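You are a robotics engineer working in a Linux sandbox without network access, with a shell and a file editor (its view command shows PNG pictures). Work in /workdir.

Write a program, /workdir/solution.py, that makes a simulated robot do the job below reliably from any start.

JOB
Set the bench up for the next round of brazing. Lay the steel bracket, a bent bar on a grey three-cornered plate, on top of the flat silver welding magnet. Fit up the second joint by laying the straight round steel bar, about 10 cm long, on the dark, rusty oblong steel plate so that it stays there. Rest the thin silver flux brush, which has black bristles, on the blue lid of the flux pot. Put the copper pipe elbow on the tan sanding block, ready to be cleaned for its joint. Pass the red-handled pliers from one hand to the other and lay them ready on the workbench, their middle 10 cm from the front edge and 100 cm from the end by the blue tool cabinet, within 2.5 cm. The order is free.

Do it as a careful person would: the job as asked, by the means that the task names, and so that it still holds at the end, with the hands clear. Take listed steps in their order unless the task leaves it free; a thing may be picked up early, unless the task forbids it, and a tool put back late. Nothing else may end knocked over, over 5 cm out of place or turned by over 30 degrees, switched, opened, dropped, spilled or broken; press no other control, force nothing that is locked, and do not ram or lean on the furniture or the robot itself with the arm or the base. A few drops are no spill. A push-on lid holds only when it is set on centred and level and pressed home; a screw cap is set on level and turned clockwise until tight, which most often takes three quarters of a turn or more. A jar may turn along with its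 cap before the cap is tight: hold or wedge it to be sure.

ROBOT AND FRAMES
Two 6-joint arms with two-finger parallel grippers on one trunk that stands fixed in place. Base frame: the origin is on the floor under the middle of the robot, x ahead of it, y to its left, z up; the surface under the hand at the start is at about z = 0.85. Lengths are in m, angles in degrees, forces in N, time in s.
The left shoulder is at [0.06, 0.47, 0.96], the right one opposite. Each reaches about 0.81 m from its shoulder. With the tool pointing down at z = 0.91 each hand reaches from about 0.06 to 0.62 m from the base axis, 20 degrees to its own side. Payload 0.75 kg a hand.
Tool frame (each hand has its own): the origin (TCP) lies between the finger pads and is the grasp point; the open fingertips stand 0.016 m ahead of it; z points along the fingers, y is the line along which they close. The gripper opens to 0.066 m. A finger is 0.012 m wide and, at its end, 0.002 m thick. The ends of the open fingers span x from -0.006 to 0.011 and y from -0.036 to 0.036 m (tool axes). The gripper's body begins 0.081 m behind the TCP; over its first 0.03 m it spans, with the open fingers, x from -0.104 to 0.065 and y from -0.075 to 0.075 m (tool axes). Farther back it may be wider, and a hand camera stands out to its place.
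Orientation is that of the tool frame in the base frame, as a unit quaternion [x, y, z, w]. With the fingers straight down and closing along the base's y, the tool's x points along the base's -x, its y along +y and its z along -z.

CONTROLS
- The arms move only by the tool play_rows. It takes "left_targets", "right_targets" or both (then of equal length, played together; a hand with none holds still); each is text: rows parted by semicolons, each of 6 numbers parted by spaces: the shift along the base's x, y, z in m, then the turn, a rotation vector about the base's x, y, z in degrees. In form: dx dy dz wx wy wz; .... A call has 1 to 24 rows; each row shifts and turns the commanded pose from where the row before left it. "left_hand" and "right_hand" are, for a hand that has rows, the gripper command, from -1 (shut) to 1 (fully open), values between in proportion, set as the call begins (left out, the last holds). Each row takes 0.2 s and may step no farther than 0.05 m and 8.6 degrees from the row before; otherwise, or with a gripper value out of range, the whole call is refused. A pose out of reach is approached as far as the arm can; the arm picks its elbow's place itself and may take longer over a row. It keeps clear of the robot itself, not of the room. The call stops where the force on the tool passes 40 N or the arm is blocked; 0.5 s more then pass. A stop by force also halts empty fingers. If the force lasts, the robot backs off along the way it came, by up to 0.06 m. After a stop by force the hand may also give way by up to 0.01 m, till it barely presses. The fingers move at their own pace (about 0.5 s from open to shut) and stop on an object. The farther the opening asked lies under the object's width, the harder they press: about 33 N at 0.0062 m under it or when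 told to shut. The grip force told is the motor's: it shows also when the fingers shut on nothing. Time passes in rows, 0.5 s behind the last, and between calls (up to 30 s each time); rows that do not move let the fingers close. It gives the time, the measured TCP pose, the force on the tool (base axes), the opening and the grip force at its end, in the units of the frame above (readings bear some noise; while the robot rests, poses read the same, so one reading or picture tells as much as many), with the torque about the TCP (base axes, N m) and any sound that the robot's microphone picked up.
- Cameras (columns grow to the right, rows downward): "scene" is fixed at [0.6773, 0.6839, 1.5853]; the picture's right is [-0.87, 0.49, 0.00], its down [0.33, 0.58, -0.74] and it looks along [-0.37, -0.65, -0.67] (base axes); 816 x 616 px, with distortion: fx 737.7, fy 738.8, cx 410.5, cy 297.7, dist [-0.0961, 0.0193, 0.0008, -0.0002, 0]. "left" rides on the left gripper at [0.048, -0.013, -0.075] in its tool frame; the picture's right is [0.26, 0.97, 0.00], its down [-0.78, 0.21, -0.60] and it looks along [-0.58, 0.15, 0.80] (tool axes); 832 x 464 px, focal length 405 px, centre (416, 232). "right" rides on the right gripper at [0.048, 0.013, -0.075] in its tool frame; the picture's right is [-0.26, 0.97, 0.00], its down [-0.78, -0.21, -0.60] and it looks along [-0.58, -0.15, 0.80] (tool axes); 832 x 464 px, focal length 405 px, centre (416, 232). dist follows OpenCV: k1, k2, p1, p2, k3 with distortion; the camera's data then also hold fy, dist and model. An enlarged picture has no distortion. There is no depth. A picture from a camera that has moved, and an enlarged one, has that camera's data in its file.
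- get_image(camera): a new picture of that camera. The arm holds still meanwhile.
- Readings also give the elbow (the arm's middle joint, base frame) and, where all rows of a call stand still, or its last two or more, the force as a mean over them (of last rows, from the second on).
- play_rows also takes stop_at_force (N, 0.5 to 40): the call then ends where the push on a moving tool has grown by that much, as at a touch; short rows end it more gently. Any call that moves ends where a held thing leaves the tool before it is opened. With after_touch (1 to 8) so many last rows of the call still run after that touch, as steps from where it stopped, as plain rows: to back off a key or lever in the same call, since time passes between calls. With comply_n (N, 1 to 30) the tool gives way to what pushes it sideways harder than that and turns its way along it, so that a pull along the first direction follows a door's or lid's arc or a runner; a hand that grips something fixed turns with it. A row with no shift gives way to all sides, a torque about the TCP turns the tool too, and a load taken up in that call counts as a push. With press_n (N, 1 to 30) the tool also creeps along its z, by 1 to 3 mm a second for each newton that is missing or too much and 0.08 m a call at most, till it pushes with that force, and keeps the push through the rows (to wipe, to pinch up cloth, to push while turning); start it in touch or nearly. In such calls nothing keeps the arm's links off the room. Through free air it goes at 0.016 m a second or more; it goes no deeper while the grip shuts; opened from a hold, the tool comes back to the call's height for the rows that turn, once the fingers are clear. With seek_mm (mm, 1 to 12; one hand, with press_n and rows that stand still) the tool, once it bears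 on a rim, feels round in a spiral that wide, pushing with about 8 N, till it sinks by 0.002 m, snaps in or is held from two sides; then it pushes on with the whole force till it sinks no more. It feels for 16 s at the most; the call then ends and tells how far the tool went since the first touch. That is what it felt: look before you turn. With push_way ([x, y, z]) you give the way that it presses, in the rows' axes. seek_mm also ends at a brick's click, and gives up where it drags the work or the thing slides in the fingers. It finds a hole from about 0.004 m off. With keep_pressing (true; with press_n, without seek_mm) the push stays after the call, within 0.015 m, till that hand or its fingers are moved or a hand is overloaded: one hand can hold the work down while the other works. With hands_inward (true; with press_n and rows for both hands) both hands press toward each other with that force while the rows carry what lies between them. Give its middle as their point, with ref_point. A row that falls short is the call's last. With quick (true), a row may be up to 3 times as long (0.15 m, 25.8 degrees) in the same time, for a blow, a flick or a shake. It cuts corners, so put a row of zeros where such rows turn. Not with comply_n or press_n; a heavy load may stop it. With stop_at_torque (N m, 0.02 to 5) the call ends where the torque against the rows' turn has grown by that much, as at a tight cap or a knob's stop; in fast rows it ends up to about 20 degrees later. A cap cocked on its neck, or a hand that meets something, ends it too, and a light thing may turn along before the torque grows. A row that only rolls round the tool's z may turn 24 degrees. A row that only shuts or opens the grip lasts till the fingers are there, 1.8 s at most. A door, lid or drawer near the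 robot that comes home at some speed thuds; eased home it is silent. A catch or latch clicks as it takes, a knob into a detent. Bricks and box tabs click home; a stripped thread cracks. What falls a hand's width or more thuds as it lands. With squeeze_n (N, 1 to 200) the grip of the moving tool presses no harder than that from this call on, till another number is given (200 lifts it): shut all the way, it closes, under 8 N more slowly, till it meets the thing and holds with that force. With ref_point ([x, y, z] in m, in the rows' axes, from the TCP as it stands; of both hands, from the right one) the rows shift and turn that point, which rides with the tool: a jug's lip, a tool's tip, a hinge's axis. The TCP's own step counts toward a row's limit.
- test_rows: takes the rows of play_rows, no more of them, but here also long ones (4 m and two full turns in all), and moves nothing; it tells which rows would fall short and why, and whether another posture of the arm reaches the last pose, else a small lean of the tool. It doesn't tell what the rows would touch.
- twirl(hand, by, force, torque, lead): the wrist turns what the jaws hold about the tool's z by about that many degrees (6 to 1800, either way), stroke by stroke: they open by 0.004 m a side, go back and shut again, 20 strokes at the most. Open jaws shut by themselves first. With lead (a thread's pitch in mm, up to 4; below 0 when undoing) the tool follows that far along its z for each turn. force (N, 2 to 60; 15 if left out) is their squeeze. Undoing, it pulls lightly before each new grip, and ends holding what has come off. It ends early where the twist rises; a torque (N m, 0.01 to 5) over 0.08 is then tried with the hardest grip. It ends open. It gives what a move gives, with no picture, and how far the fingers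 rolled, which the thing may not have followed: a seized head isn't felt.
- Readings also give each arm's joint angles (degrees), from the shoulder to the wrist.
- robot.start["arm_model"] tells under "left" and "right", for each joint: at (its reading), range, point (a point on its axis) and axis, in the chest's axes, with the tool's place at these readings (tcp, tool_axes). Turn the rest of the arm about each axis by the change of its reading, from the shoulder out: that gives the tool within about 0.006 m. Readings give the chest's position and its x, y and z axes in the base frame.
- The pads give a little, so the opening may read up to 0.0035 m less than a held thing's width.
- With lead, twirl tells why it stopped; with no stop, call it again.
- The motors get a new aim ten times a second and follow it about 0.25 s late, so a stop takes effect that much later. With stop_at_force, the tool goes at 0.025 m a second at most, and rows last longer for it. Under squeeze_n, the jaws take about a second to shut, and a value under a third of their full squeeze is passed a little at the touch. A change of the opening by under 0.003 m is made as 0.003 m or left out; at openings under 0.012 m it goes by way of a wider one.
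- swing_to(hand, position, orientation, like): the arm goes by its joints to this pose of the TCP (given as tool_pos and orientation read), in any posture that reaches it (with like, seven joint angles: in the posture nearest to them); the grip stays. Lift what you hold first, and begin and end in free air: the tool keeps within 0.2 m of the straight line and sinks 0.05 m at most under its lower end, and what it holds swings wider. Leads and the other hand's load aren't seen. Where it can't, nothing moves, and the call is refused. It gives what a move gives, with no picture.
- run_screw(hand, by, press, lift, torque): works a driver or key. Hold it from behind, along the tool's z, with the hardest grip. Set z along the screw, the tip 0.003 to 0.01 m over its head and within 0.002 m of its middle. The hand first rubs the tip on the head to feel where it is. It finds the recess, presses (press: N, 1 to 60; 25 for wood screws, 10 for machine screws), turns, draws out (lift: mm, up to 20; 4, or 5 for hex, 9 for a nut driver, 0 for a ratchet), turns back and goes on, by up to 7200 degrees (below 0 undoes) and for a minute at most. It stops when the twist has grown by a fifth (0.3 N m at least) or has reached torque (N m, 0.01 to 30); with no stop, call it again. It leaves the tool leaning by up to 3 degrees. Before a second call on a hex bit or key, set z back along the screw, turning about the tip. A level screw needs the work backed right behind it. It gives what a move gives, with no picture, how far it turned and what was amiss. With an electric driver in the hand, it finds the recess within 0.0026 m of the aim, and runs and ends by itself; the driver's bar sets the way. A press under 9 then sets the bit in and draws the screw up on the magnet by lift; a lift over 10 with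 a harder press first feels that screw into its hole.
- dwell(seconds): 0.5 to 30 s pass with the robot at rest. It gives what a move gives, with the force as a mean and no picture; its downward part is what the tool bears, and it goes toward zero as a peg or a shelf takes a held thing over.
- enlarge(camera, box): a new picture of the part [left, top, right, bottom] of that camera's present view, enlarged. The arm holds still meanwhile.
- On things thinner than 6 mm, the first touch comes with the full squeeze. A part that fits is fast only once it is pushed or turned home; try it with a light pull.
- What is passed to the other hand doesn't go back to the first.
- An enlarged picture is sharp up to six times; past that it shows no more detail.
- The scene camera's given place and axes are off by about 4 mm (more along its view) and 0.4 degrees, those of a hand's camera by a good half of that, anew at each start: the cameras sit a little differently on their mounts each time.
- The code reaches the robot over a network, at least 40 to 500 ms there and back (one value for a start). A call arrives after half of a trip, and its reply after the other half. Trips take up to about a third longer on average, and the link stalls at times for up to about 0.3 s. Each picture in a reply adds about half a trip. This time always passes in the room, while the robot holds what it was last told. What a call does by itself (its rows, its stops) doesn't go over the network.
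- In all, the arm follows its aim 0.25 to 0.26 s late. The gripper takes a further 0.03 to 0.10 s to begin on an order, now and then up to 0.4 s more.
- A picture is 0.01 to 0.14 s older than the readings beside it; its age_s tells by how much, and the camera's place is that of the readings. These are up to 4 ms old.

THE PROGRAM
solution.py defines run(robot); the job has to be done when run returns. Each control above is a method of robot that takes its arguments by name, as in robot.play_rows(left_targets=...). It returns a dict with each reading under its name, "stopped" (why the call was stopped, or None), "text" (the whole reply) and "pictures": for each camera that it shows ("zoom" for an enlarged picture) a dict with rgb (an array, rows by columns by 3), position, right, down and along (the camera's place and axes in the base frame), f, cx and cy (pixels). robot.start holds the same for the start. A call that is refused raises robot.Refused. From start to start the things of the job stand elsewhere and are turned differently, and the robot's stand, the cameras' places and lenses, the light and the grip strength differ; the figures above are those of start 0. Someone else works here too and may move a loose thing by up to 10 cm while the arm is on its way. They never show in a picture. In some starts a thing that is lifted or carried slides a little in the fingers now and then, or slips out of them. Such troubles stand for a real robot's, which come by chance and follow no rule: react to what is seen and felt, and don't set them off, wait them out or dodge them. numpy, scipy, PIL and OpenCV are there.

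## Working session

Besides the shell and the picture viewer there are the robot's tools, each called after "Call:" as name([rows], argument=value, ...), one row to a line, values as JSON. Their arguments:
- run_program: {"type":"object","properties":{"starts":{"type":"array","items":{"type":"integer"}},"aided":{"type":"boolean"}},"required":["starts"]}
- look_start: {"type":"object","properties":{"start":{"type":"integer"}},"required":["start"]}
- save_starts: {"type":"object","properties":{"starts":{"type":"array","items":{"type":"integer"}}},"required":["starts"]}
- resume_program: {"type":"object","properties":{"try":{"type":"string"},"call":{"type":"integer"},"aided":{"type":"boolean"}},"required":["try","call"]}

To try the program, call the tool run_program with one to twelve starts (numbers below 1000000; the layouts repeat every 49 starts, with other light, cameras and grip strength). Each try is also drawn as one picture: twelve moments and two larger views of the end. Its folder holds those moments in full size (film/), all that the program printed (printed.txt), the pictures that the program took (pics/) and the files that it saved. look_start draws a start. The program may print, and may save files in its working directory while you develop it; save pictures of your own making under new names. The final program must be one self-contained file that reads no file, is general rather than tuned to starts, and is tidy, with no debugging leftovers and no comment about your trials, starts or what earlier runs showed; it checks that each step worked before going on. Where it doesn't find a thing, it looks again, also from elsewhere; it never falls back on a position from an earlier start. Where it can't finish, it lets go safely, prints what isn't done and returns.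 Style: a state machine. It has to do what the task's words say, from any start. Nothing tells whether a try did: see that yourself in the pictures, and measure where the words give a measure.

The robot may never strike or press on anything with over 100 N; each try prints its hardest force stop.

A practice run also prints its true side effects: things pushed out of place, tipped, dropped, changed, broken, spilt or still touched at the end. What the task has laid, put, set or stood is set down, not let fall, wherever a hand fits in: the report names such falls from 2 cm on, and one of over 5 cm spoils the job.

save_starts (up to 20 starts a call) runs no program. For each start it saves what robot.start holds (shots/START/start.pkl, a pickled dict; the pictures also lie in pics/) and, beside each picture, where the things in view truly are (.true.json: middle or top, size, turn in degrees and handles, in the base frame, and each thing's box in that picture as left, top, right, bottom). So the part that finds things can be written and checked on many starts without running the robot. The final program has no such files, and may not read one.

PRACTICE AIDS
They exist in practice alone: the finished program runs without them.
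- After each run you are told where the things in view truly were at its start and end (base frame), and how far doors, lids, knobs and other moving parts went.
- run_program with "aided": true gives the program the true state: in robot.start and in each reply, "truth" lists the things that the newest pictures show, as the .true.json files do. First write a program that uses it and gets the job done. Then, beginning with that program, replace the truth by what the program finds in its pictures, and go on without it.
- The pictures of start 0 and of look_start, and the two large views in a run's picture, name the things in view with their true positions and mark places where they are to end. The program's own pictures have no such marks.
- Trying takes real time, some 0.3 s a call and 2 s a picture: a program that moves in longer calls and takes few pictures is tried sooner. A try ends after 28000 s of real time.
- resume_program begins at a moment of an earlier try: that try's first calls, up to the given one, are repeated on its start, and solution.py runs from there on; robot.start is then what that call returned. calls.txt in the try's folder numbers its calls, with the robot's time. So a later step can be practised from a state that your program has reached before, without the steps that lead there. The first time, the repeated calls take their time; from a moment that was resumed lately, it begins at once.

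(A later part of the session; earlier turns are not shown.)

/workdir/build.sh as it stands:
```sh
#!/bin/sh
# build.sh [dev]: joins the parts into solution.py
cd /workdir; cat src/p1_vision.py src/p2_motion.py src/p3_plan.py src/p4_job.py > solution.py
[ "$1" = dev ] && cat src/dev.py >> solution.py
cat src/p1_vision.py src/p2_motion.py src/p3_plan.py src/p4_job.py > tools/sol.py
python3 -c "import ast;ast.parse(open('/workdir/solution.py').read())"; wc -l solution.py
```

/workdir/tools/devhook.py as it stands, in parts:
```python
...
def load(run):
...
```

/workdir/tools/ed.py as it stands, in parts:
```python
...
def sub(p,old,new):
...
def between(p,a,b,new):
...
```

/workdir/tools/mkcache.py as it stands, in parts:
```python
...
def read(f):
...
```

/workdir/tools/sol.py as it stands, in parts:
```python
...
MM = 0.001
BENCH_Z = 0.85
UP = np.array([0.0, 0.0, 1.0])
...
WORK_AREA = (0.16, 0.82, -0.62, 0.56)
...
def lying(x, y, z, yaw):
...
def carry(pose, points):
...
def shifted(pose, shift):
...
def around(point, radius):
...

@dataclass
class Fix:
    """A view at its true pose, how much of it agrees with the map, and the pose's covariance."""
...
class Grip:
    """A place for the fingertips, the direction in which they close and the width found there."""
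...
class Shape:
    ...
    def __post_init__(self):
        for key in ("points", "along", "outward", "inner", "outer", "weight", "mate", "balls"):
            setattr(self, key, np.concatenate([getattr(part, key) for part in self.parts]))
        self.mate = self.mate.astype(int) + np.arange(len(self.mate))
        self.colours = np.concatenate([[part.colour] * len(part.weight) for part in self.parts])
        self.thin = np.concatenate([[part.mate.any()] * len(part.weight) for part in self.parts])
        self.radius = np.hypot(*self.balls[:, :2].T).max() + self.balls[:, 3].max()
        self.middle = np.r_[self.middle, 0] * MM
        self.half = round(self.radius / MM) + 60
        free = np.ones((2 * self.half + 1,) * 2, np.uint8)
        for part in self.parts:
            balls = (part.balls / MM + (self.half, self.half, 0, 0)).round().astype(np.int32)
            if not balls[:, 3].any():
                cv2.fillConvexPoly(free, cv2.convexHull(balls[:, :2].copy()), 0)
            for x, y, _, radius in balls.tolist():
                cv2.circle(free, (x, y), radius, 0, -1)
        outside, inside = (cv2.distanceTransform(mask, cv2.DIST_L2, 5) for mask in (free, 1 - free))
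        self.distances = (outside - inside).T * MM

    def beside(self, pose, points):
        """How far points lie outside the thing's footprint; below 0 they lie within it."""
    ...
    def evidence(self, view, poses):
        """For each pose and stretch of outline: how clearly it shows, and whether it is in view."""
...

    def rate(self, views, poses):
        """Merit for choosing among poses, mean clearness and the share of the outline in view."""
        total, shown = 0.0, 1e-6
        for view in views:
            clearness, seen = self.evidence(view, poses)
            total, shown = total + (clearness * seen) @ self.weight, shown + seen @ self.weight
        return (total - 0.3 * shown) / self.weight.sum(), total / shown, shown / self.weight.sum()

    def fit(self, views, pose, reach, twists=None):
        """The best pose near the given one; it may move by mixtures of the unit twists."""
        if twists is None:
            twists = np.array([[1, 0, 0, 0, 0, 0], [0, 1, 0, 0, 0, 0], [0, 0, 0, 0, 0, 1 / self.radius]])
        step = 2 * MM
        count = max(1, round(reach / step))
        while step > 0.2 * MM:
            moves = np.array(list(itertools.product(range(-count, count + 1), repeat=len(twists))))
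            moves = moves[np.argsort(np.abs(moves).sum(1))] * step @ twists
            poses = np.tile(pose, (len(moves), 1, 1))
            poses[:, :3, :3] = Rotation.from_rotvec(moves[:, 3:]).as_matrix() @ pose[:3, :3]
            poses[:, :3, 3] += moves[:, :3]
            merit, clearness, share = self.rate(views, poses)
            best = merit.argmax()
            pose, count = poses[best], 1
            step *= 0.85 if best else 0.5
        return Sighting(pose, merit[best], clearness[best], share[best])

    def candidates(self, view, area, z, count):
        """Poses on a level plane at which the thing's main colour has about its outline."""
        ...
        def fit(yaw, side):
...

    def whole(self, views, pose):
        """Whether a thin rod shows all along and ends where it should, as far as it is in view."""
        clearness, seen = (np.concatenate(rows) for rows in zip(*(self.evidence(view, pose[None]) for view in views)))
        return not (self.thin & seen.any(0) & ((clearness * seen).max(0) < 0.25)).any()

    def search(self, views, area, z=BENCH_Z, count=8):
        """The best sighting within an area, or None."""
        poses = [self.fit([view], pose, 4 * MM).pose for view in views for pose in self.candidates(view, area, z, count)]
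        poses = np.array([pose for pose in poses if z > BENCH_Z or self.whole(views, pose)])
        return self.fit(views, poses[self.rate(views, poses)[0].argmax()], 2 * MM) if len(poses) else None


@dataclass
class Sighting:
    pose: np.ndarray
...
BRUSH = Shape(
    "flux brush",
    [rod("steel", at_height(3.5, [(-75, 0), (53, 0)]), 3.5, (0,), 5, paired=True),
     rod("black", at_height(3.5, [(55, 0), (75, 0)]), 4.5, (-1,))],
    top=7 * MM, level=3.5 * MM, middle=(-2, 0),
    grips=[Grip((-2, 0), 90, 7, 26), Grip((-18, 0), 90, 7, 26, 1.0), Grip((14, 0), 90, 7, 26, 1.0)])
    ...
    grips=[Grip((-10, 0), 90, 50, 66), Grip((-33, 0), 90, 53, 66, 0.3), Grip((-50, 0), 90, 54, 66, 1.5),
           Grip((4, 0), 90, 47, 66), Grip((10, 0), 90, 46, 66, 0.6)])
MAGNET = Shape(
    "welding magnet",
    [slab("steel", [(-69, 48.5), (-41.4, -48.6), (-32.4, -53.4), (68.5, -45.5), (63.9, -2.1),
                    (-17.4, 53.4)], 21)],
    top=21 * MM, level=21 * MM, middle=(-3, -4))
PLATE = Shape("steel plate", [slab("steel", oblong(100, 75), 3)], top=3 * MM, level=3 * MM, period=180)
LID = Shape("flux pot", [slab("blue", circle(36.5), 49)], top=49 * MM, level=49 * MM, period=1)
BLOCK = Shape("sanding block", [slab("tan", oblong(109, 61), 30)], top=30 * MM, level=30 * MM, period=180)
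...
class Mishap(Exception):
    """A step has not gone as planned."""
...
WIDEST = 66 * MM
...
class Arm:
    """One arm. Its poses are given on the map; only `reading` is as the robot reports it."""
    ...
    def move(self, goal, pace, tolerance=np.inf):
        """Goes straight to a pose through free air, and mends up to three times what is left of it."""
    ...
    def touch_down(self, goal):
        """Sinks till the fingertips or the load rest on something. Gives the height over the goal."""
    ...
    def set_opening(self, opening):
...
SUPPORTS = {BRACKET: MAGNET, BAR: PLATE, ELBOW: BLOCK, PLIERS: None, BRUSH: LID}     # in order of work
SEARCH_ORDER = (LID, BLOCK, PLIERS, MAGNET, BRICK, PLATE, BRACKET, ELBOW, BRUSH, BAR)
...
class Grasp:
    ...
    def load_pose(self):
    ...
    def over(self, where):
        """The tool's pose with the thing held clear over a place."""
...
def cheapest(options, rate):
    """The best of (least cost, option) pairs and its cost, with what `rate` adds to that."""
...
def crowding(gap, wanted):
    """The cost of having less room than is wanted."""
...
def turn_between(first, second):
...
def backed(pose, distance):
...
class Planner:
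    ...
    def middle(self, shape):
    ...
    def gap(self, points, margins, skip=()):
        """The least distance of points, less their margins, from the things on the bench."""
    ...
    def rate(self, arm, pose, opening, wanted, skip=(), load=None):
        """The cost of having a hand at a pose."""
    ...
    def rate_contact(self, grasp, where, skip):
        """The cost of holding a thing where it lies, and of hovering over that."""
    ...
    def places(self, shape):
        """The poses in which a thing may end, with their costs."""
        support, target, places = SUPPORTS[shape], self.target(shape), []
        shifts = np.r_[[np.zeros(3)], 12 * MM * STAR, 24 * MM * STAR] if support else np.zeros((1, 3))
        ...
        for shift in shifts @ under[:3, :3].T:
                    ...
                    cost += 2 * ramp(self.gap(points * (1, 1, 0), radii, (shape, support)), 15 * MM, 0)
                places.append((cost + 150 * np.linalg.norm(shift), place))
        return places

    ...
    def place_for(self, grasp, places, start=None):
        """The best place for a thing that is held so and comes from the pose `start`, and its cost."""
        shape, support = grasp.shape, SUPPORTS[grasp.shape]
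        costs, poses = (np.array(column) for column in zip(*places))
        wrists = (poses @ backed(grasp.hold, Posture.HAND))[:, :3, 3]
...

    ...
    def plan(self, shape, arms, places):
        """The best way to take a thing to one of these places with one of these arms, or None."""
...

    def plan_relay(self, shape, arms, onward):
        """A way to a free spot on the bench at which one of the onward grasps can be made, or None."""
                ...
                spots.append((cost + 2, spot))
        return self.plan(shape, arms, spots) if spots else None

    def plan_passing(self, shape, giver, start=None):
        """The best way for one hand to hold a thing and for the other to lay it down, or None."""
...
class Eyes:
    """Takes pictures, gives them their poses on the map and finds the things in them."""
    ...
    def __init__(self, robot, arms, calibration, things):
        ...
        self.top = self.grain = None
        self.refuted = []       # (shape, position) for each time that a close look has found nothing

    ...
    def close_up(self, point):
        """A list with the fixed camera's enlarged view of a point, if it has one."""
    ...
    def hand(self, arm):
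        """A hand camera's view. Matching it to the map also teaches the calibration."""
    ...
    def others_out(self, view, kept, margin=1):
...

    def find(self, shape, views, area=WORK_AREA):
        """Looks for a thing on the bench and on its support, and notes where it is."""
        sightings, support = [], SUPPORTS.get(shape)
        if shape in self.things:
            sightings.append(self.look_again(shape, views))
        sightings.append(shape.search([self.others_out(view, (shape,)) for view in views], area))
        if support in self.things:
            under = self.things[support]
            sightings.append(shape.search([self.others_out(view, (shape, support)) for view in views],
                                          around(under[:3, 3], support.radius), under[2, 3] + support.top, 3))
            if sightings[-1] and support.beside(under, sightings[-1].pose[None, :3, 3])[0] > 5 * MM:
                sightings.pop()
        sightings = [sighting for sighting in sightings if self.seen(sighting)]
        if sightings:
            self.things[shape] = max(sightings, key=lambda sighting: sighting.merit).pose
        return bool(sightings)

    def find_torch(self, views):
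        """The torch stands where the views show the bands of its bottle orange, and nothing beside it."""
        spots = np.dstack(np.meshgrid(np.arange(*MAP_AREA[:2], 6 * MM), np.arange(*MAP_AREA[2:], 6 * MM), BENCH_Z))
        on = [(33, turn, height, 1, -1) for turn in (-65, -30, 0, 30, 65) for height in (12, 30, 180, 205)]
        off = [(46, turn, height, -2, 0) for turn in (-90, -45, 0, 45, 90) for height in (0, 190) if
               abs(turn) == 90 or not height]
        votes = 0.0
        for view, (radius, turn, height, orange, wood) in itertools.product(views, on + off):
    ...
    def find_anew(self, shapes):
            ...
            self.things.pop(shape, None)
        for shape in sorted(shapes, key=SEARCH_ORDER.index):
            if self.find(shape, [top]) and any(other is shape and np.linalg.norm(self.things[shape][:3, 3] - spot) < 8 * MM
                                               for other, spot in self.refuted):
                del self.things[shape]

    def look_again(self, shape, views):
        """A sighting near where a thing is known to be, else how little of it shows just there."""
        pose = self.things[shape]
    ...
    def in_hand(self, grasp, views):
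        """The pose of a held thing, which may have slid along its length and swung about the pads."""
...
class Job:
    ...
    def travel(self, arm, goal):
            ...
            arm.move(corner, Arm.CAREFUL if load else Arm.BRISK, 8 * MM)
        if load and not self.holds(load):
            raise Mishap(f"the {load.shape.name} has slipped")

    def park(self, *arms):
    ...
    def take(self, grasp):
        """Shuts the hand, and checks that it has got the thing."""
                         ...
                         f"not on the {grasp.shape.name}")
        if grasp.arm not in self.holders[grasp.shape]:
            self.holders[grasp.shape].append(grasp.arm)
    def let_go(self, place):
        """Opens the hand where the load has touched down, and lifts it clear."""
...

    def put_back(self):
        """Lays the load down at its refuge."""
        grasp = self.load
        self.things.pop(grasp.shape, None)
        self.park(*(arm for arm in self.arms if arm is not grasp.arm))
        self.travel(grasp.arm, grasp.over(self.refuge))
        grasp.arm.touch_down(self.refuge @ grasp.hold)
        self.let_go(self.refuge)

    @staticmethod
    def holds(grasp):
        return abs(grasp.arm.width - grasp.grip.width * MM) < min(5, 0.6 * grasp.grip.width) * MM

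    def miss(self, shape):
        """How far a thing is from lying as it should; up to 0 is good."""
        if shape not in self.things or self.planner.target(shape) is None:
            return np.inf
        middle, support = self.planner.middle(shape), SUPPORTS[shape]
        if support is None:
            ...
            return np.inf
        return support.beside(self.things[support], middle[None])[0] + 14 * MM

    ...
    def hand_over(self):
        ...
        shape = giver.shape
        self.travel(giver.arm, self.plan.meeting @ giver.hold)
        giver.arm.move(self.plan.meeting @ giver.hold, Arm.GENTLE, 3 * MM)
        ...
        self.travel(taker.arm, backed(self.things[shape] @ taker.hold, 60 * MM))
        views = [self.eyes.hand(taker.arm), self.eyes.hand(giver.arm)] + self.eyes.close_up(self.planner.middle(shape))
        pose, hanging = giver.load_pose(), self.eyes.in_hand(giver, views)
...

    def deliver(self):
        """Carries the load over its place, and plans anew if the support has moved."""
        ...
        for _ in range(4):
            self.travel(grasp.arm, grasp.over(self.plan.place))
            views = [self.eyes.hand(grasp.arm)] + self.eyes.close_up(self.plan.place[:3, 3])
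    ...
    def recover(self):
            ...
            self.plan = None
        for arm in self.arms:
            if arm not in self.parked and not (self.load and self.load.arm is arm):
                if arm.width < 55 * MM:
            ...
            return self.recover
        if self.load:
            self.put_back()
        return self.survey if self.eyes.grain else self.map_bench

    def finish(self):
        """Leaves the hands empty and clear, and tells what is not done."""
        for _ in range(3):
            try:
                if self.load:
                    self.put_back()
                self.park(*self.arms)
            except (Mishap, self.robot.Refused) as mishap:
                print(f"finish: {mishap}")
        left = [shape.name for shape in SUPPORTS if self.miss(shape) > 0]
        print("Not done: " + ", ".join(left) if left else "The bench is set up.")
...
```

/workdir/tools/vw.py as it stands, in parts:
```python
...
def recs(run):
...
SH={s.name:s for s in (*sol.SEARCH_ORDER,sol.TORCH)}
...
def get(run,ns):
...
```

```bash
cd /workdir; grep -v "reg doubt\|learn" runs/020_start39/log.txt | cut -c1-220 | sed -n '/plan flux brush/,$p' | head -64; for r in runs/0{16,17,18,19,20}_*; do echo -n "$(basename $r) "; grep -h "follow flux brush.* 49.0" $r/log.txt | tail -1 | cut -d'|' -f2 | tr '\n' ' '; grep -h "plan flux brush" $r/log.txt | tail -1 | cut -d'|' -f2 | tr '\n' ' ';  grep -h "follow flux pot" $r/log.txt | tail -1 | cut -d'(' -f2; done | grep follow
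```

```text
131| plan flux brush 2.9 l g0 t24 l0 o26 > None (552.2 107.4 49.0 y156)
131| == approach t=286 cpu=148
134|   again flux brush c0.72 s0.88 d0.5
134|   again flux brush c0.72 s0.88 d0.5
134|   search flux brush c0.72 s0.88 m0.36 (338.7 107.5 0.0 y119)
134|  follow flux brush moved 1.3 (338.1 107.9 0.0 y118)
134| == pick t=323 cpu=149
137|   again flux brush c0.67 s0.69 d4.3
137|  follow flux brush moved 4.9 (340.6 104.4 0.0 y118)
144|  touch l off 1.4 -1.5 -0.3 / -0.6 -0.4 -0.1 F [0.8, -1.5, 15.9] calls 7
146|  grip l 0 -> 5.8 29.2
147| == deliver t=343 cpu=149
151|   again flux pot c0.81 s1.26 d0.7
151|   again flux pot c0.81 s1.26 d0.7
151|   search flux pot c0.81 s1.26 m0.64 (565.2 105.7 0.0 y-8)
151|  follow flux pot moved 1.1 (565.2 105.7 0.0 y-4)
151| == set_down t=348 cpu=150
156|  touch l off -0.1 -1.2 2.8 / 0.0 0.1 0.1 F [-17.1, 13.5, -0.4] calls 5
159| == inspect t=362 cpu=150
164|   again flux pot c0.81 s1.35 d0.4
164|  follow flux pot moved 0.7 (565.2 105.2 0.0 y-4)
164|   again flux brush c0.73 s1.91 d7.9
164|   again flux brush c0.73 s1.91 d7.9
164|   search flux brush c0.73 s1.94 m0.83 (544.1 106.8 49.0 y157)
164|  follow flux brush moved 7.6 (544.1 106.8 49.0 y157)
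164| == survey t=370 cpu=152
165|   again bracket c0.51 s1.00 d0.6
166|   again bracket c0.60 s1.00 d0.5
166| == choose t=370 cpu=152
166| plan bracket 12.2 l g0 t34 l0 o24 > None (289.0 150.0 0.0 y-135)
166| plan copper elbow 11.2 l g0 t49 l0 o44 > None (690.6 108.8 30.0 y59)
166| == approach t=370 cpu=168
169|   again copper elbow c0.80 s1.00 d2.0
169|   again copper elbow c0.80 s1.00 d2.0
169|   search copper elbow c0.80 s1.00 m0.50 (573.9 291.4 0.0 y49)
169|  follow copper elbow moved 5.6 (573.9 291.4 0.0 y49)
169| == pick t=394 cpu=169
173|   again copper elbow c0.80 s0.95 d6.5
173|  follow copper elbow moved 10.0 (571.4 297.4 0.0 y54)
180|  touch l off 0.8 -1.0 -0.8 / -0.1 -0.4 -0.0 F [-2.1, -0.3, 9.1] calls 7
182|  grip l 0 -> 23.8 30.0
183| == deliver t=416 cpu=170
188|   again sanding block c0.58 s0.88 d1.7
188|   again sanding block c0.58 s0.88 d1.7
188|   search sanding block c0.57 s0.88 m0.24 (691.9 109.4 0.0 y180)
188|  follow sanding block moved 3.0 (690.3 109.2 0.0 y1)
188| == set_down t=422 cpu=171
197|  touch l off 0.4 -2.4 1.6 / -0.1 -0.7 0.1 F [-18.4, 11.9, 1.7] calls 9
200| == inspect t=441 cpu=171
206|   again sanding block c0.62 s1.26 d0.8
206|  follow sanding block moved 2.0 (690.8 109.8 0.0 y2)
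206|   again copper elbow c0.77 s2.00 d10.5
206|   again copper elbow c0.77 s2.00 d10.5
206|   search copper elbow c0.50 s0.96 m0.19 (706.5 53.9 0.0 y-159)
206|   search copper elbow c0.77 s2.00 m0.94 (689.6 98.2 30.0 y63)
206|  follow copper elbow moved 13.2 (689.6 98.2 30.0 y63)
206| == survey t=451 cpu=172
207|   again bracket c0.51 s1.00 d0.7
208|   again bracket c0.60 s1.00 d0.5
208| == choose t=451 cpu=172
208| plan bracket 12.3 l g0 t34 l0 o24 > None (289.0 150.0 0.0 y-135)
208| == approach t=451 cpu=180
213|   again bracket c0.59 s0.91 d1.5
213|   again bracket c0.59 s0.91 d1.5
016_start2   follow flux brush moved 4.6 (378.8 99.9 49.0 y-93)  plan flux brush 0.0 l g0 t0 l0 o26 > None (379.8 103.0 49.0 y-92) 380.4 104.3 0.0 y9)
016_start20   follow flux brush moved 2.2 (367.3 -74.8 49.0 y-89)  plan flux brush 2.6 l g1 t34 l0 o26 > None (369.0 -76.1 49.0 y-89) 369.0 -74.0 0.0 y1)
016_start23   follow flux brush moved 2.3 (479.1 111.1 49.0 y145)  plan flux brush 0.4 l g0 t12 l0 o26 > None (477.7 111.1 49.0 y146) 480.1 111.5 0.0 y-4)
016_start5   follow flux brush moved 2.7 (381.5 68.2 49.0 y-61)  plan flux brush 0.2 l g0 t0 l0 o26 > None (379.6 68.4 49.0 y-61) 378.5 69.8 0.0 y-0)
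016_start7   follow flux brush moved 250.1 (392.1 94.2 49.0 y-90)  plan flux brush 0.0 l g0 t0 l0 o26 > None (389.3 98.0 49.0 y90) 390.2 95.8 0.0 y-0)
016_start8   follow flux brush moved 5.2 (481.3 104.8 49.0 y95)  plan flux brush 0.5 l g0 t-12 l0 o26 > None (480.5 102.4 49.0 y97) 480.8 100.0 0.0 y-4)
017_start10   follow flux brush moved 5.6 (520.9 102.8 49.0 y143)  plan flux brush 0.8 l g0 t24 l0 o26 > None (525.7 100.6 49.0 y143) 530.0 98.1 0.0 y3)
017_start11   follow flux brush moved 3.2 (439.4 6.1 49.0 y75)  plan flux brush 0.9 r g0 t24 l0 o26 > None (440.4 2.6 49.0 y76) 440.5 1.6 0.0 y-4)
017_start13   follow flux brush moved 1.3 (549.6 99.0 49.0 y143)  plan flux brush 1.0 l g0 t24 l0 o26 > None (551.5 100.2 49.0 y143) 553.1 98.2 0.0 y2)
017_start14   follow flux brush moved 3.4 (380.1 -37.3 49.0 y33)  plan flux brush 0.4 r g0 t12 l0 o26 > None (378.2 -39.5 49.0 y34) 376.8 -39.8 0.0 y4)
017_start15  plan flux brush 3.2 l g0 t34 l0 o26 > None (475.3 1.7 49.0 y131) 017_start16   follow flux brush moved 4.6 (383.0 -101.0 49.0 y-75)  plan flux brush 0.1 r g0 t0 l0 o26 > None (379.9 -99.2 49.0 y-76) 380.0 -96.8 0.0 y4)
017_start17   follow flux brush moved 3.5 (518.9 95.6 49.0 y-78)  plan flux brush 0.9 l g0 t24 l0 o26 > None (520.6 92.8 49.0 y-78) 520.5 95.3 0.0 y2)
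017_start18   follow flux brush moved 3.4 (397.5 46.4 49.0 y-74)  plan flux brush 0.2 l g0 t12 l0 o26 > None (396.3 47.9 49.0 y-75) 396.0 49.2 0.0 y-5)
017_start19   follow flux brush moved 6.7 (497.8 107.8 49.0 y130)  plan flux brush 0.5 l g0 t12 l0 o26 > None (500.9 101.5 49.0 y130) 501.6 100.3 0.0 y-0)
017_start21   follow flux brush moved 2.6 (468.9 105.2 49.0 y147)  plan flux brush 0.3 l g0 t12 l0 o26 > None (469.3 102.6 49.0 y147) 470.9 101.4 0.0 y6)
017_start22   follow flux brush moved 4.9 (521.7 109.3 49.0 y141)  plan flux brush 1.4 l g0 t24 l0 o26 > None (524.6 105.6 49.0 y142) 526.3 103.3 0.0 y-8)
017_start9   follow flux brush moved 2.8 (428.3 -31.0 49.0 y64)  plan flux brush 0.8 r g0 t12 l0 o26 > None (425.8 -30.7 49.0 y65) 424.3 -32.6 0.0 y-6)
018_start12   follow flux brush moved 4.7 (490.6 -46.2 49.0 y-123)  plan flux brush 0.9 r g0 t24 l0 o26 > None (494.3 -44.2 49.0 y-123) 495.4 -42.1 0.0 y7)
018_start15 018_start16 018_start19 018_start21 018_start24 018_start25 018_start26   follow flux brush moved 3.3 (427.1 1.8 49.0 y37)  plan flux brush 0.8 r g0 t24 l0 o26 > None (429.5 1.0 49.0 y37) 427.4 -0.3 0.0 y-2)
018_start27   follow flux brush moved 2.0 (554.0 96.4 49.0 y-42)  plan flux brush 1.1 l g0 t24 l0 o26 > None (555.1 96.5 49.0 y-42) 554.0 97.4 0.0 y-2)
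018_start28   follow flux brush moved 7.3 (433.8 -40.6 49.0 y-154)  plan flux brush 0.4 r g0 t-12 l0 o26 > None (427.2 -42.7 49.0 y-155) 429.4 -41.5 0.0 y4)
019_start16   follow flux brush moved 4.5 (382.9 -98.6 49.0 y-73)  plan flux brush 0.2 r g0 t0 l0 o26 > None (379.8 -99.9 49.0 y-72) 379.5 -97.3 0.0 y-2)
019_start19   follow flux brush moved 1.4 (502.2 101.4 49.0 y130)  plan flux brush 1.0 l g0 t24 l0 o26 > None (500.9 101.5 49.0 y130) 502.4 99.8 0.0 y0)
019_start21   follow flux brush moved 5.9 (465.0 106.2 49.0 y141)  plan flux brush 0.7 l g0 t12 l0 o26 > None (469.3 102.8 49.0 y141) 471.7 100.0 0.0 y-8)
019_start24   follow flux brush moved 3.0 (449.7 89.7 49.0 y-103)  plan flux brush 0.2 l g0 t12 l0 o26 > None (451.3 90.1 49.0 y-103) 450.0 91.9 0.0 y8)
019_start25   follow flux brush moved 3.0 (483.8 33.1 49.0 y-54)  plan flux brush 1.1 l g0 t24 l0 o26 > None (481.7 34.9 49.0 y-54) 481.7 35.9 0.0 y5)
019_start29   follow flux brush moved 5.7 (388.0 -33.8 49.0 y79)  plan flux brush 0.2 r g0 t12 l0 o26 > None (386.0 -37.3 49.0 y80) 385.3 -38.1 0.0 y1)
019_start30   follow flux brush moved 9.1 (489.2 4.5 49.0 y118)  plan flux brush 1.9 l g0 t34 l0 o26 > None (493.1 -3.3 49.0 y118) 494.6 -6.5 0.0 y7)
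019_start31   follow flux brush moved 4.3 (523.9 108.6 49.0 y141)  plan flux brush 1.1 l g0 t24 l0 o26 > None (526.0 106.1 49.0 y141) 527.4 104.8 0.0 y-8)
019_start32   follow flux brush moved 6.1 (452.4 -38.4 49.0 y71)  plan flux brush 0.6 r g0 t12 l0 o26 > None (447.5 -40.7 49.0 y70) 446.7 -42.5 0.0 y1)
020_start13   follow flux brush moved 3.3 (551.4 103.4 49.0 y138)  plan flux brush 1.0 l g0 t24 l0 o26 > None (551.7 101.2 49.0 y139) 554.8 97.9 0.0 y-2)
020_start15   follow flux brush moved 2.9 (475.3 -2.6 49.0 y-107)  plan flux brush 2.0 r g0 t34 l0 o26 > None (475.9 -1.8 49.0 y-107) 476.7 1.0 0.0 y-7)
020_start33   follow flux brush moved 8.0 (377.7 79.9 49.0 y51)  plan flux brush 1.7 r g0 t34 l0 o26 > None (378.6 87.0 49.0 y52) 377.2 85.4 0.0 y-8)
020_start34   follow flux brush moved 5.1 (384.1 85.1 49.0 y-82)  plan flux brush 0.1 l g0 t0 l0 o26 > None (379.2 85.7 49.0 y-81) 378.9 87.9 0.0 y-2)
020_start35   follow flux brush moved 1.1 (525.7 107.0 49.0 y-47)  plan flux brush 0.8 l g0 t24 l0 o26 > None (525.4 108.1 49.0 y-47) 524.6 109.2 0.0 y2)
020_start36   follow flux brush moved 5.9 (429.6 1.5 49.0 y69)  plan flux brush 0.8 r g0 t24 l0 o26 > None (424.9 4.7 49.0 y69) 424.6 2.4 0.0 y-2)
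020_start37   follow flux brush moved 8.2 (437.3 8.1 49.0 y78)  plan flux brush 0.8 r g0 t24 l0 o26 > None (438.2 3.9 49.0 y75) 439.0 3.6 0.0 y-5)
020_start38   follow flux brush moved 6.2 (536.0 102.3 49.0 y-56)  plan flux brush 1.2 l g0 t24 l0 o26 > None (533.3 105.2 49.0 y-57) 532.6 106.5 0.0 y4)
020_start39   follow flux brush moved 7.6 (544.1 106.8 49.0 y157)  plan flux brush 2.9 l g0 t24 l0 o26 > None (552.2 107.4 49.0 y156) 565.2 105.2 0.0 y-4)
020_start9   follow flux brush moved 4.1 (428.5 -26.7 49.0 y66)  plan flux brush 1.0 r g0 t24 l0 o26 > None (425.7 -30.6 49.0 y65) 425.2 -31.0 0.0 y-5)
```

```bash
cd /workdir; cat > tools/t_whole.py <<'E'
"""least clearness of any stretch of a thin rod in the close looks of recorded runs"""
import sys,glob,re; sys.path.insert(0,'/workdir/tools')
import vw,sol,numpy as np
from sol import *
for run in sorted(glob.glob('/workdir/runs/0[12]*_start*'))[int(sys.argv[1])::2]:
    if run.split('/')[-1]<'016': continue
    log=open(run+'/log.txt').read(); hits=re.findall(r'(\d+)\|  follow (round bar|flux brush) moved (\S+) \((\S+) (\S+) (\S+) y(\S+)\)',log)
    if not hits: continue
    R={r['n']:r for r in vw.recs(run)}; out=run.split('/')[-1]
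    ns={}
    for n,name,mv,x,y,z,yaw in hits:
        n=int(n); ns[n]=[m for m in R if (m==n or (R[n]['state']=='inspect' and n-4<m<n and R[m]['state']=='inspect'))]
    V=dict(zip(sum(ns.values(),[]),vw.get(run,sum(ns.values(),[]))))
    for n,name,mv,x,y,z,yaw in hits:
        n=int(n); sh=vw.SH[name]; rec=R[n]; E=Eyes.__new__(Eyes); E.things={vw.SH[k]:p for k,p in rec['things'].items()}
        pose=lying(float(x)/1e3,float(y)/1e3,.85+float(z)/1e3,float(yaw)); kept=(sh,SUPPORTS[sh]) if float(z) else (sh,)
        views=[E.others_out(V[m][1],kept) for m in ns[n]]; pose=sh.fit(views,pose,2*MM).pose
        c,s=(np.concatenate(r) for r in zip(*(sh.evidence(v,pose[None]) for v in views)))
        best=(c*s).max(0); th=sh.thin&s.any(0); bl=(sh.colours=='black')&s.any(0)
        out+=' | %s %s %2.0f'%(name[-3:],rec['state'][:3],100*best[th].min() if th.any() else -1)+('/%2.0f'%(100*best[bl].mean() if bl.any() else -1) if sh is BRUSH else '')
    print(out,flush=True)
E
(python3 tools/t_whole.py 0 > /tmp/w0.txt 2>&1 & python3 tools/t_whole.py 1 > /tmp/w1.txt 2>&1; wait); sort /tmp/w0.txt /tmp/w1.txt | cut -c1-260
```

```text
016_start2 | bar app 73 | bar pic  7 | bar ins 61 | ush app 75/75 | ush app 76/-1 | ush app 75/75 | ush app 77/58 | ush pic 79/77 | ush ins 65/76
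016_start20 | bar app 76 | bar pic  4 | bar app 75 | bar pic 77 | bar ins 53 | ush app 67/74 | ush app 68/72 | ush pic 65/68 | ush ins 72/69
016_start23 | bar app 74 | bar pic 74 | bar ins 52 | ush app 59/76 | ush pic  2/-1 | ush app 64/78 | ush pic 67/-1 | ush ins 66/76
016_start5 | bar app 69 | bar pic 69 | bar ins 53 | ush app 76/76 | ush pic -1/-1 | ush app 75/-1 | ush app 73/75 | ush app 74/69 | ush pic 76/74 | ush ins 69/71
016_start7 | bar app 72 | bar pic 74 | bar ins 49 | ush app 69/-1 | ush pic 70/-1 | ush ins 71/77
016_start8 | bar app 71 | bar pic 73 | bar ins 50 | ush app 79/63 | ush pic 80/78 | ush ins 67/77
017_start10 | bar app 74 | bar app 72 | bar pic 73 | bar ins 51 | ush app 62/-1 | ush app 59/71 | ush pic 57/-1 | ush ins 73/77
017_start11 | bar app 77 | bar pic 78 | bar ins 55 | ush app 76/-1 | ush app 76/74 | ush app 74/57 | ush pic 75/73 | ush ins 71/78
017_start13 | bar app 77 | bar pic 75 | bar ins 40 | ush app 59/77 | ush pic 59/-1 | ush ins 69/77
017_start14 | bar app 67 | bar pic 69 | bar ins 53 | ush app 69/72 | ush app 70/72 | ush pic 68/72 | ush ins 77/74
017_start15 | bar app 80 | bar pic 81 | bar ins 61
017_start16 | bar app 75 | bar pic  4 | bar ins 42 | ush app 77/77 | ush app 78/74 | ush pic 79/-1 | ush ins 52/73
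017_start17 | bar app 70 | bar app 75 | bar pic 76 | bar ins 55 | ush app 73/73 | ush pic 66/67 | ush ins 74/78
017_start18 | bar app 71 | bar pic 74 | bar ins 30 | ush app 77/74 | ush pic 77/75 | ush ins 71/75
017_start19 | bar app 75 | bar pic 76 | bar ins 46 | ush app 65/75 | ush pic 64/-1 | ush ins 77/76
017_start21 | bar app 72 | bar app 31 | bar pic 67 | bar ins 60 | ush app 74/-1 | ush app  2/ 2 | ush pic 69/-1 | ush ins 34/ 5
017_start22 | bar app 79 | bar pic 80 | bar ins 49 | ush app 65/73 | ush pic 13/-1 | ush ins 63/72
017_start9 | bar app 76 | bar pic 78 | bar ins 44 | ush app 79/-1 | ush app 77/76 | ush app 79/-1 | ush app 77/76 | ush app 78/77 | ush pic 78/59 | ush ins 43/75
018_start12 | bar app 69 | bar pic 70 | bar ins 52 | ush app 70/76 | ush pic 63/-1 | ush ins 37/77
018_start26 | bar app 72 | bar pic 73 | bar ins 52 | ush app 63/73 | ush pic 64/72 | ush ins 10/74
018_start27 | bar app 75 | bar pic 77 | bar ins 51 | ush app 57/68 | ush pic 57/71 | ush ins 77/72
018_start28 | bar app 72 | bar pic 74 | bar ins 54 | ush app 67/61 | ush pic 80/68 | ush ins 64/75
019_start15 | bar app 80 | bar pic 81 | bar ins 60 | ush app 71/75 | ush pic 76/76 | ush app 71/76 | ush pic 77/75 | ush app 70/77 | ush pic 76/76 | ush app 70/76 | ush pic 76/76 | ush app 69/66 | ush pic 74/75
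019_start16 | bar app 74 | bar pic  4 | bar ins 23 | ush app 76/66 | ush pic 78/-1 | ush ins 53/69
019_start19 | bar app 75 | bar pic 75 | bar ins 48 | ush app 67/76 | ush pic 64/-1 | ush ins 74/77
019_start21 | bar app 73 | bar app 76 | bar pic 72 | bar ins 58 | ush app 64/76 | ush pic 62/-1 | ush ins 70/78
019_start24 | bar app 76 | bar pic 76 | bar ins 49 | ush app 76/59 | ush pic 74/49 | ush ins 65/77
019_start25 | bar app 72 | bar pic 74 | bar ins 56 | ush app 71/72 | ush pic 66/71 | ush ins 75/64
019_start29 | bar app 74 | bar pic 76 | bar ins 58 | ush app 78/75 | ush pic 78/76 | ush ins 67/76
019_start30 | bar app 78 | bar pic 79 | bar ins 55 | ush app 77/76 | ush pic 73/-1 | ush ins 70/76
019_start31 | bar app 72 | bar pic 73 | bar ins 54 | ush app 67/76 | ush pic 61/-1 | ush ins 67/78
019_start32 | bar app 74 | bar pic 76 | bar app 74 | bar pic 77 | bar ins 32 | ush app 66/72 | ush pic 64/70 | ush ins 73/52
020_start13 | bar app 76 | bar pic 75 | bar ins 46 | ush app 58/77 | ush pic 59/-1 | ush ins 69/78
020_start15 | bar app 81 | bar pic 81 | bar ins 59 | ush app 62/78 | ush pic 56/-1 | ush ins 68/75
020_start33 | ush app  2/ 1 | ush pic 67/-1 | ush ins 70/74 | ush app 68/66 | ush pic 70/-1 | ush ins 72/73 | ush app 68/70 | ush pic 69/-1 | ush ins  5/ 5 | ush app 70/62 | ush app 65/68 | ush pic 61/-1 | ush ins  4/ 5 | ush app 77/-1 | ush app 67/70 | ush ap
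020_start34 | bar app 73 | bar pic 74 | bar ins 57 | ush app 75/75 | ush pic 77/76 | ush ins 61/72
020_start35 | bar app 76 | bar pic 76 | bar ins 67 | ush app 74/57 | ush pic 68/75 | ush ins 69/74
020_start36 | bar app 79 | bar pic 81 | bar ins 51 | ush app 75/75 | ush pic 69/35 | ush ins 64/66
020_start37 | bar app 76 | bar app 66 | bar pic 68 | bar ins 50 | ush app 75/73 | ush pic 74/73 | ush ins 73/72
020_start38 | bar app 66 | bar pic 69 | bar ins 40 | ush app 72/37 | ush pic 66/73 | ush ins 70/74
020_start39 | bar app 74 | bar pic  6 | bar ins 62 | ush app 61/77 | ush pic 63/-1 | ush ins 70/78
020_start9 | bar app 76 | bar pic 78 | bar ins 65 | ush app 78/77 | ush pic 79/47 | ush ins 67/76
```

```bash
cd /workdir; python3 - <<'E'
import re,glob,cv2,numpy as np
ims=[]
for run,name in (('016_start2','bar'),('016_start20','bar'),('016_start23','brush'),('017_start16','bar'),('017_start22','brush'),('020_start39','bar')):
    log=open(f'runs/{run}/log.txt').read().split('\n'); st=None
    for l in log:
        if '== ' in l: st=l.split()[2]
        if st=='pick' and 'follow' in l and name+' moved' in l:
            n=int(l.split('|')[0]); print(run,l); ims.append(cv2.imread(sorted(glob.glob(f'runs/{run}/fit/%03d_*'%n))[0])); break
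cv2.imwrite('/tmp/vw.png',np.vstack([np.hstack(ims[i:i+2]) for i in range(0,6,2)]))
E
```

```text
016_start2 77|  follow round bar moved 6.4 (252.3 425.7 0.0 y-0)
016_start20 68|  follow round bar moved 0.0 (248.6 147.8 0.0 y128)
016_start23 176|  follow flux brush moved 0.0 (426.2 169.6 0.0 y172)
017_start16 63|  follow round bar moved 5.4 (279.5 139.9 0.0 y71)
017_start22 112|  follow flux brush moved 7.4 (294.4 98.3 0.0 y-144)
020_start39 28|  follow round bar moved 5.5 (456.5 304.0 0.0 y54)
```

View /tmp/vw.png

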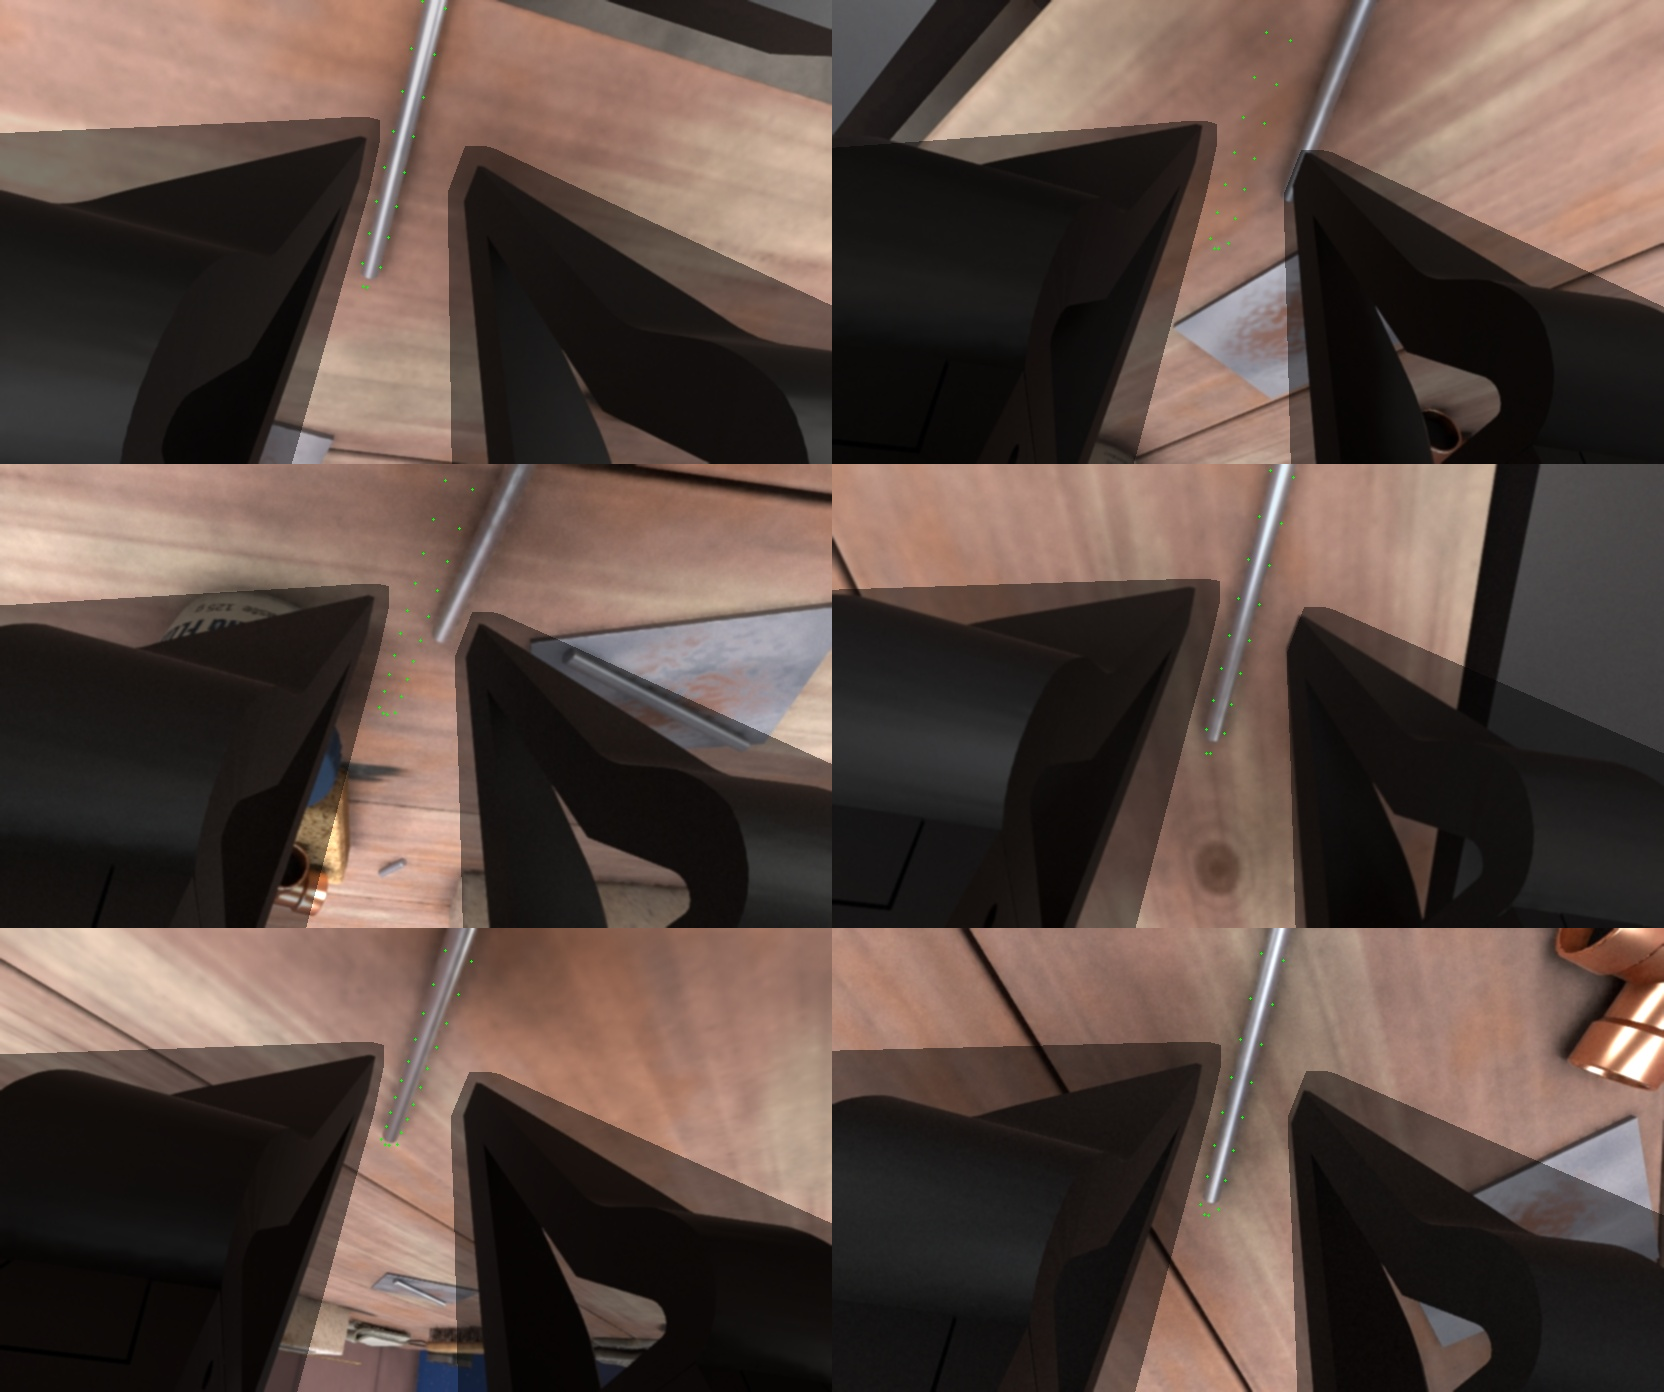

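```bash
cd /workdir; cat tools/ed.py; cp -r src /tmp/src_020; python3 - <<'E'
import sys; sys.path.insert(0,'tools')
from ed import *
between(V,'    def rate(self, views, poses):','    def fit(self, views',
'''    def rate(self, views, poses, alike=False):
        """Merit for choosing among poses, mean clearness and the share of the outline in view.

        If the poses are alike, only what is in view at the first of them counts.
        """
        total, count, weight = 0.0, 0, self.weight / self.weight.sum()
        for view in views:
            clearness, seen = self.evidence(view, poses)
            seen &= seen[0] | (not alike)
            total, count = total + clearness * seen, count + seen
        clearness, share = total / np.maximum(count, 1), (count > 0) @ weight
        return ((clearness - 0.3) * count ** 0.25) @ weight, clearness @ weight / (share + 1e-6), share

''')
sub(V,'merit, clearness, share = self.rate(views, poses)','merit, clearness, share = self.rate(views, poses, True)')
between(V,'    def whole(self, views, pose):','@dataclass\nclass Sighting',
'''    def whole(self, views, pose):
        """Whether a thin rod on the bench shows all along and ends where it should, as far as it is in view."""
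        clearness, seen = map(np.concatenate, zip(*(self.evidence(view, pose[None]) for view in views)))
        return pose[2, 3] > BENCH_Z + MM or not (self.thin & seen.any(0) & ((clearness * seen).max(0) < 0.25)).any()

    def search(self, views, area, z=BENCH_Z, count=8):
        """The best sighting within an area, or None."""
        poses = [self.fit([view], pose, 4 * MM).pose
                 for view in views for pose in self.candidates(view, area, z, count)]
        poses = np.array([pose for pose in poses if self.whole(views, pose)])
        return self.fit(views, poses[self.rate(views, poses)[0].argmax()], 2 * MM) if len(poses) else None


''')
sub(V,'''           Grip((4, 0), 90, 47, 66), Grip((10, 0), 90, 46, 66, 0.6)])''','''           Grip((4, 0), 90, 48, 66)])''')
sub(V,'''        self.distances = (outside - inside).T * MM
''','''        self.distances = (outside - inside).T * MM
        self.depth = -self.distances.min()      # the radius of the widest circle within the footprint
''')

sub(P,'places.append((cost + 150 * np.linalg.norm(shift), place))','places.append((cost + (500 if support is LID else 150) * np.linalg.norm(shift), place))')
between(P,'    def plan_relay(self','    def plan_passing',
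'''    def free_spots(self, shape):
        """Poses on the bench, with their costs, in which a thing would lie clear of the others."""
        spots = []
        for x, y, yaw in itertools.product(np.arange(0.08, 0.29, 0.04), np.arange(-0.25, 0.26, 0.05),
                                           range(0, 360, 45)):
            spot = lying(self.front + x, y, BENCH_Z, yaw)
            points = carry(spot, shape.balls[:, :3])
            cost = crowding(self.gap(points, shape.balls[:, 3] + 10 * MM, (shape,)), 30 * MM)
            if cost < 3 and points[:, 0].min() > self.front + 0.03:
                spots.append((cost, spot))
        return spots

    def plan_relay(self, shape, arms, onward):
        """A way to a free spot on the bench at which one of the onward grasps can be made, or None."""
        spots = [(2 + cost + cheapest(onward, lambda grasp: self.rate_contact(grasp, spot, (shape,)))[1], spot)
                 for cost, spot in self.free_spots(shape)]
        return self.plan(shape, arms, spots) if spots else None

''')
sub(P,'''        shape, support = grasp.shape, SUPPORTS[grasp.shape]
        costs, poses =''','''        if not places:
            return None, np.inf
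        shape, support = grasp.shape, SUPPORTS[grasp.shape]
        costs, poses =''')
sub(P,'return self.plan(shape, arms, spots) if spots else None','return self.plan(shape, arms, spots)')

sub(J,'''        self.refuted = [] ''','''        self.lifted = set()     # the things that may be on their supports by now
        self.refuted = [] ''')
between(J,'    def find(self, shape, views','    def find_torch',
'''    def find(self, shape, views, area=WORK_AREA):
        """Looks for a thing on the bench and on its support, and notes where it is."""
        support, alone = SUPPORTS.get(shape), [self.others_out(view, (shape,)) for view in views]
        sightings = [shape.search(alone, area)]
        if shape in self.things:
            sightings += [sighting for sighting in [self.look_again(shape, views)] if shape.whole(alone, sighting.pose)]
        if shape in self.lifted and support in self.things:
            under = self.things[support]
            sighting = shape.search([self.others_out(view, (shape, support)) for view in views],
                                    around(under[:3, 3], support.radius), under[2, 3] + support.top, 3)
            if sighting and support.beside(under, sighting.pose[None, :3, 3])[0] < 5 * MM:
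                sightings.append(sighting)
        sightings = list(filter(self.seen, sightings))
        if sightings:
            self.things[shape] = max(sightings, key=lambda sighting: sighting.merit).pose
        return bool(sightings)

''')
between(J,'        on = [(33, turn','        votes = 0.0',
'''        on = [(33, turn, height, 1, -1) for turn in (-65, -30, 0, 30, 65) for height in (12, 30, 180, 205)]
        off = [(46, turn, 0, -2, 0) for turn in (-90, -45, 0, 45, 90)] + [(46, turn, 190, -2, 0) for turn in (-90, 90)]
''')
between(J,'        for shape in sorted(shapes, key=SEARCH_ORDER.index):','    def look_again',
'''        for shape in sorted(shapes, key=SEARCH_ORDER.index):
            wrong = [spot for other, spot in self.refuted if other is shape]
            if self.find(shape, [top]) and any(np.linalg.norm(self.things[shape][:3, 3] - spot) < 8 * MM
                                               for spot in wrong):
                del self.things[shape]

''')
sub(J,'''        if load and not self.holds(load):
            raise Mishap(f"the {load.shape.name} has slipped")
''','''
    def bring(self, goal):
        """Takes the hand with the load to a pose, and checks that it holds it as before."""
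        self.travel(self.load.arm, goal)
        if not self.holds(self.load):
            raise Mishap(f"the {self.load.shape.name} has slipped")
''')
sub(J,'''        if grasp.arm not in self.holders[grasp.shape]:''','''        self.eyes.lifted.add(grasp.shape)
        if grasp.arm not in self.holders[grasp.shape]:''')
between(J,'    def put_back(self):','    def miss(self',
'''    def put_back(self):
        """Lays the load down at its refuge or, where that has been tried, at a free spot."""
        grasp, place, self.refuge = self.load, self.refuge, None
        self.things.pop(grasp.shape, None)
        if place is None:
            place, _ = self.planner.place_for(grasp, self.planner.free_spots(grasp.shape), grasp.load_pose())
        if place is None:
            raise Mishap(f"no place for the {grasp.shape.name}")
        self.park(grasp.arm.partner)
        self.travel(grasp.arm, grasp.over(place))
        grasp.arm.touch_down(place @ grasp.hold)
        self.let_go(place)

    @staticmethod
    def holds(grasp):
        return -3.5 * MM < grasp.arm.width - grasp.grip.width * MM < min(5, 0.6 * grasp.grip.width) * MM

''')
sub(J,'middle[None])[0] + 14 * MM','middle[None])[0] + 0.48 * support.depth')
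sub(J,'        self.travel(giver.arm, self.plan.meeting @ giver.hold)','        self.bring(self.plan.meeting @ giver.hold)')
sub(J,'            self.travel(grasp.arm, grasp.over(self.plan.place))','            self.bring(grasp.over(self.plan.place))')
between(J,'        views = [self.eyes.hand(taker.arm)','    def deliver(self',
'''        views = [self.eyes.hand(arm) for arm in (taker.arm, giver.arm)] + self.eyes.close_up(self.planner.middle(shape))
        pose, hanging = giver.load_pose(), self.eyes.in_hand(giver, views)
        slide, _, sag = carry(np.linalg.inv(pose) @ hanging, taker.pad) - taker.pad
        if abs(slide) > 10 * MM or turn_between(pose, hanging) > 12:
            raise Mishap(f"the {shape.name} has shifted in the {giver.arm.side} hand")
        taker.hold = shifted(taker.hold, -3 * MM * UP)
        goal = pose @ shifted(taker.hold, (slide, 0, sag))
        taker.arm.move(backed(goal, 30 * MM), Arm.GENTLE, 3 * MM)
        taker.arm.move(goal, Arm.GENTLE, 2.5 * MM)
        self.take(taker)
        del self.things[shape]
        self.load, self.refuge = taker, self.plan.place
        giver.arm.set_opening(WIDEST)
        giver.arm.move(backed(giver.arm.pose, 60 * MM), Arm.GENTLE, 10 * MM)
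        self.park(giver.arm)
        return self.deliver

''')
between(J,'''        for arm in self.arms:
            if arm not in self.parked and not''','    def finish(self',
'''        if self.load:
            self.load.arm.set_opening(0)
            if self.load.arm.width < 2.5 * MM:
                self.load = None
        for arm in self.arms:
            if arm not in self.parked and not (self.load and self.load.arm is arm):
                if arm.width < 55 * MM:
                    arm.set_opening(arm.width + 20 * MM)
                arm.move(backed(arm.pose, 45 * MM), Arm.GENTLE)
        if self.load:
            self.put_back()
        return self.survey if self.eyes.grain else self.map_bench

''')
E
./build.sh dev; grep -h " grip " runs/0{16,17,18,19,20}_*/log.txt | awk '{print int($6*2)/2}' | sort -n | uniq -c | tr '\n' ';'; cd tools; python3 -c "
from sol import *
for s in (LID,PLATE,BLOCK,MAGNET): print(s.name,s.depth,s.beside(np.eye(4),s.middle[None]))"
```

```text
V,M,P,J=['/workdir/src/'+x for x in('p1_vision.py','p2_motion.py','p3_plan.py','p4_job.py')]
def sub(p,old,new):
    s=open(p).read(); assert s.count(old)>=1,(p,old); open(p,'w').write(s.replace(old,new))
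def between(p,a,b,new):
    s=open(p).read(); i=s.index(a); j=s.index(b,i); open(p,'w').write(s[:i]+new+s[j:])
1878 solution.py
      3 0;     12 4.5;     72 5;     59 5.5;      1 6;      1 21.5;     22 23;     30 23.5;      1 24;      1 42;      1 43.5;      2 46.5;      8 47;     12 47.5;     19 48;      1 48.5;      1 49;      1 49.5;      2 50.5;      5 53.5;     41 54;      2 54.5;flux pot 0.036550395 [-0.0365504]
steel plate 0.039 [-0.039]
sanding block 0.031000001 [-0.031]
welding magnet 0.045 [-0.04014729]
```

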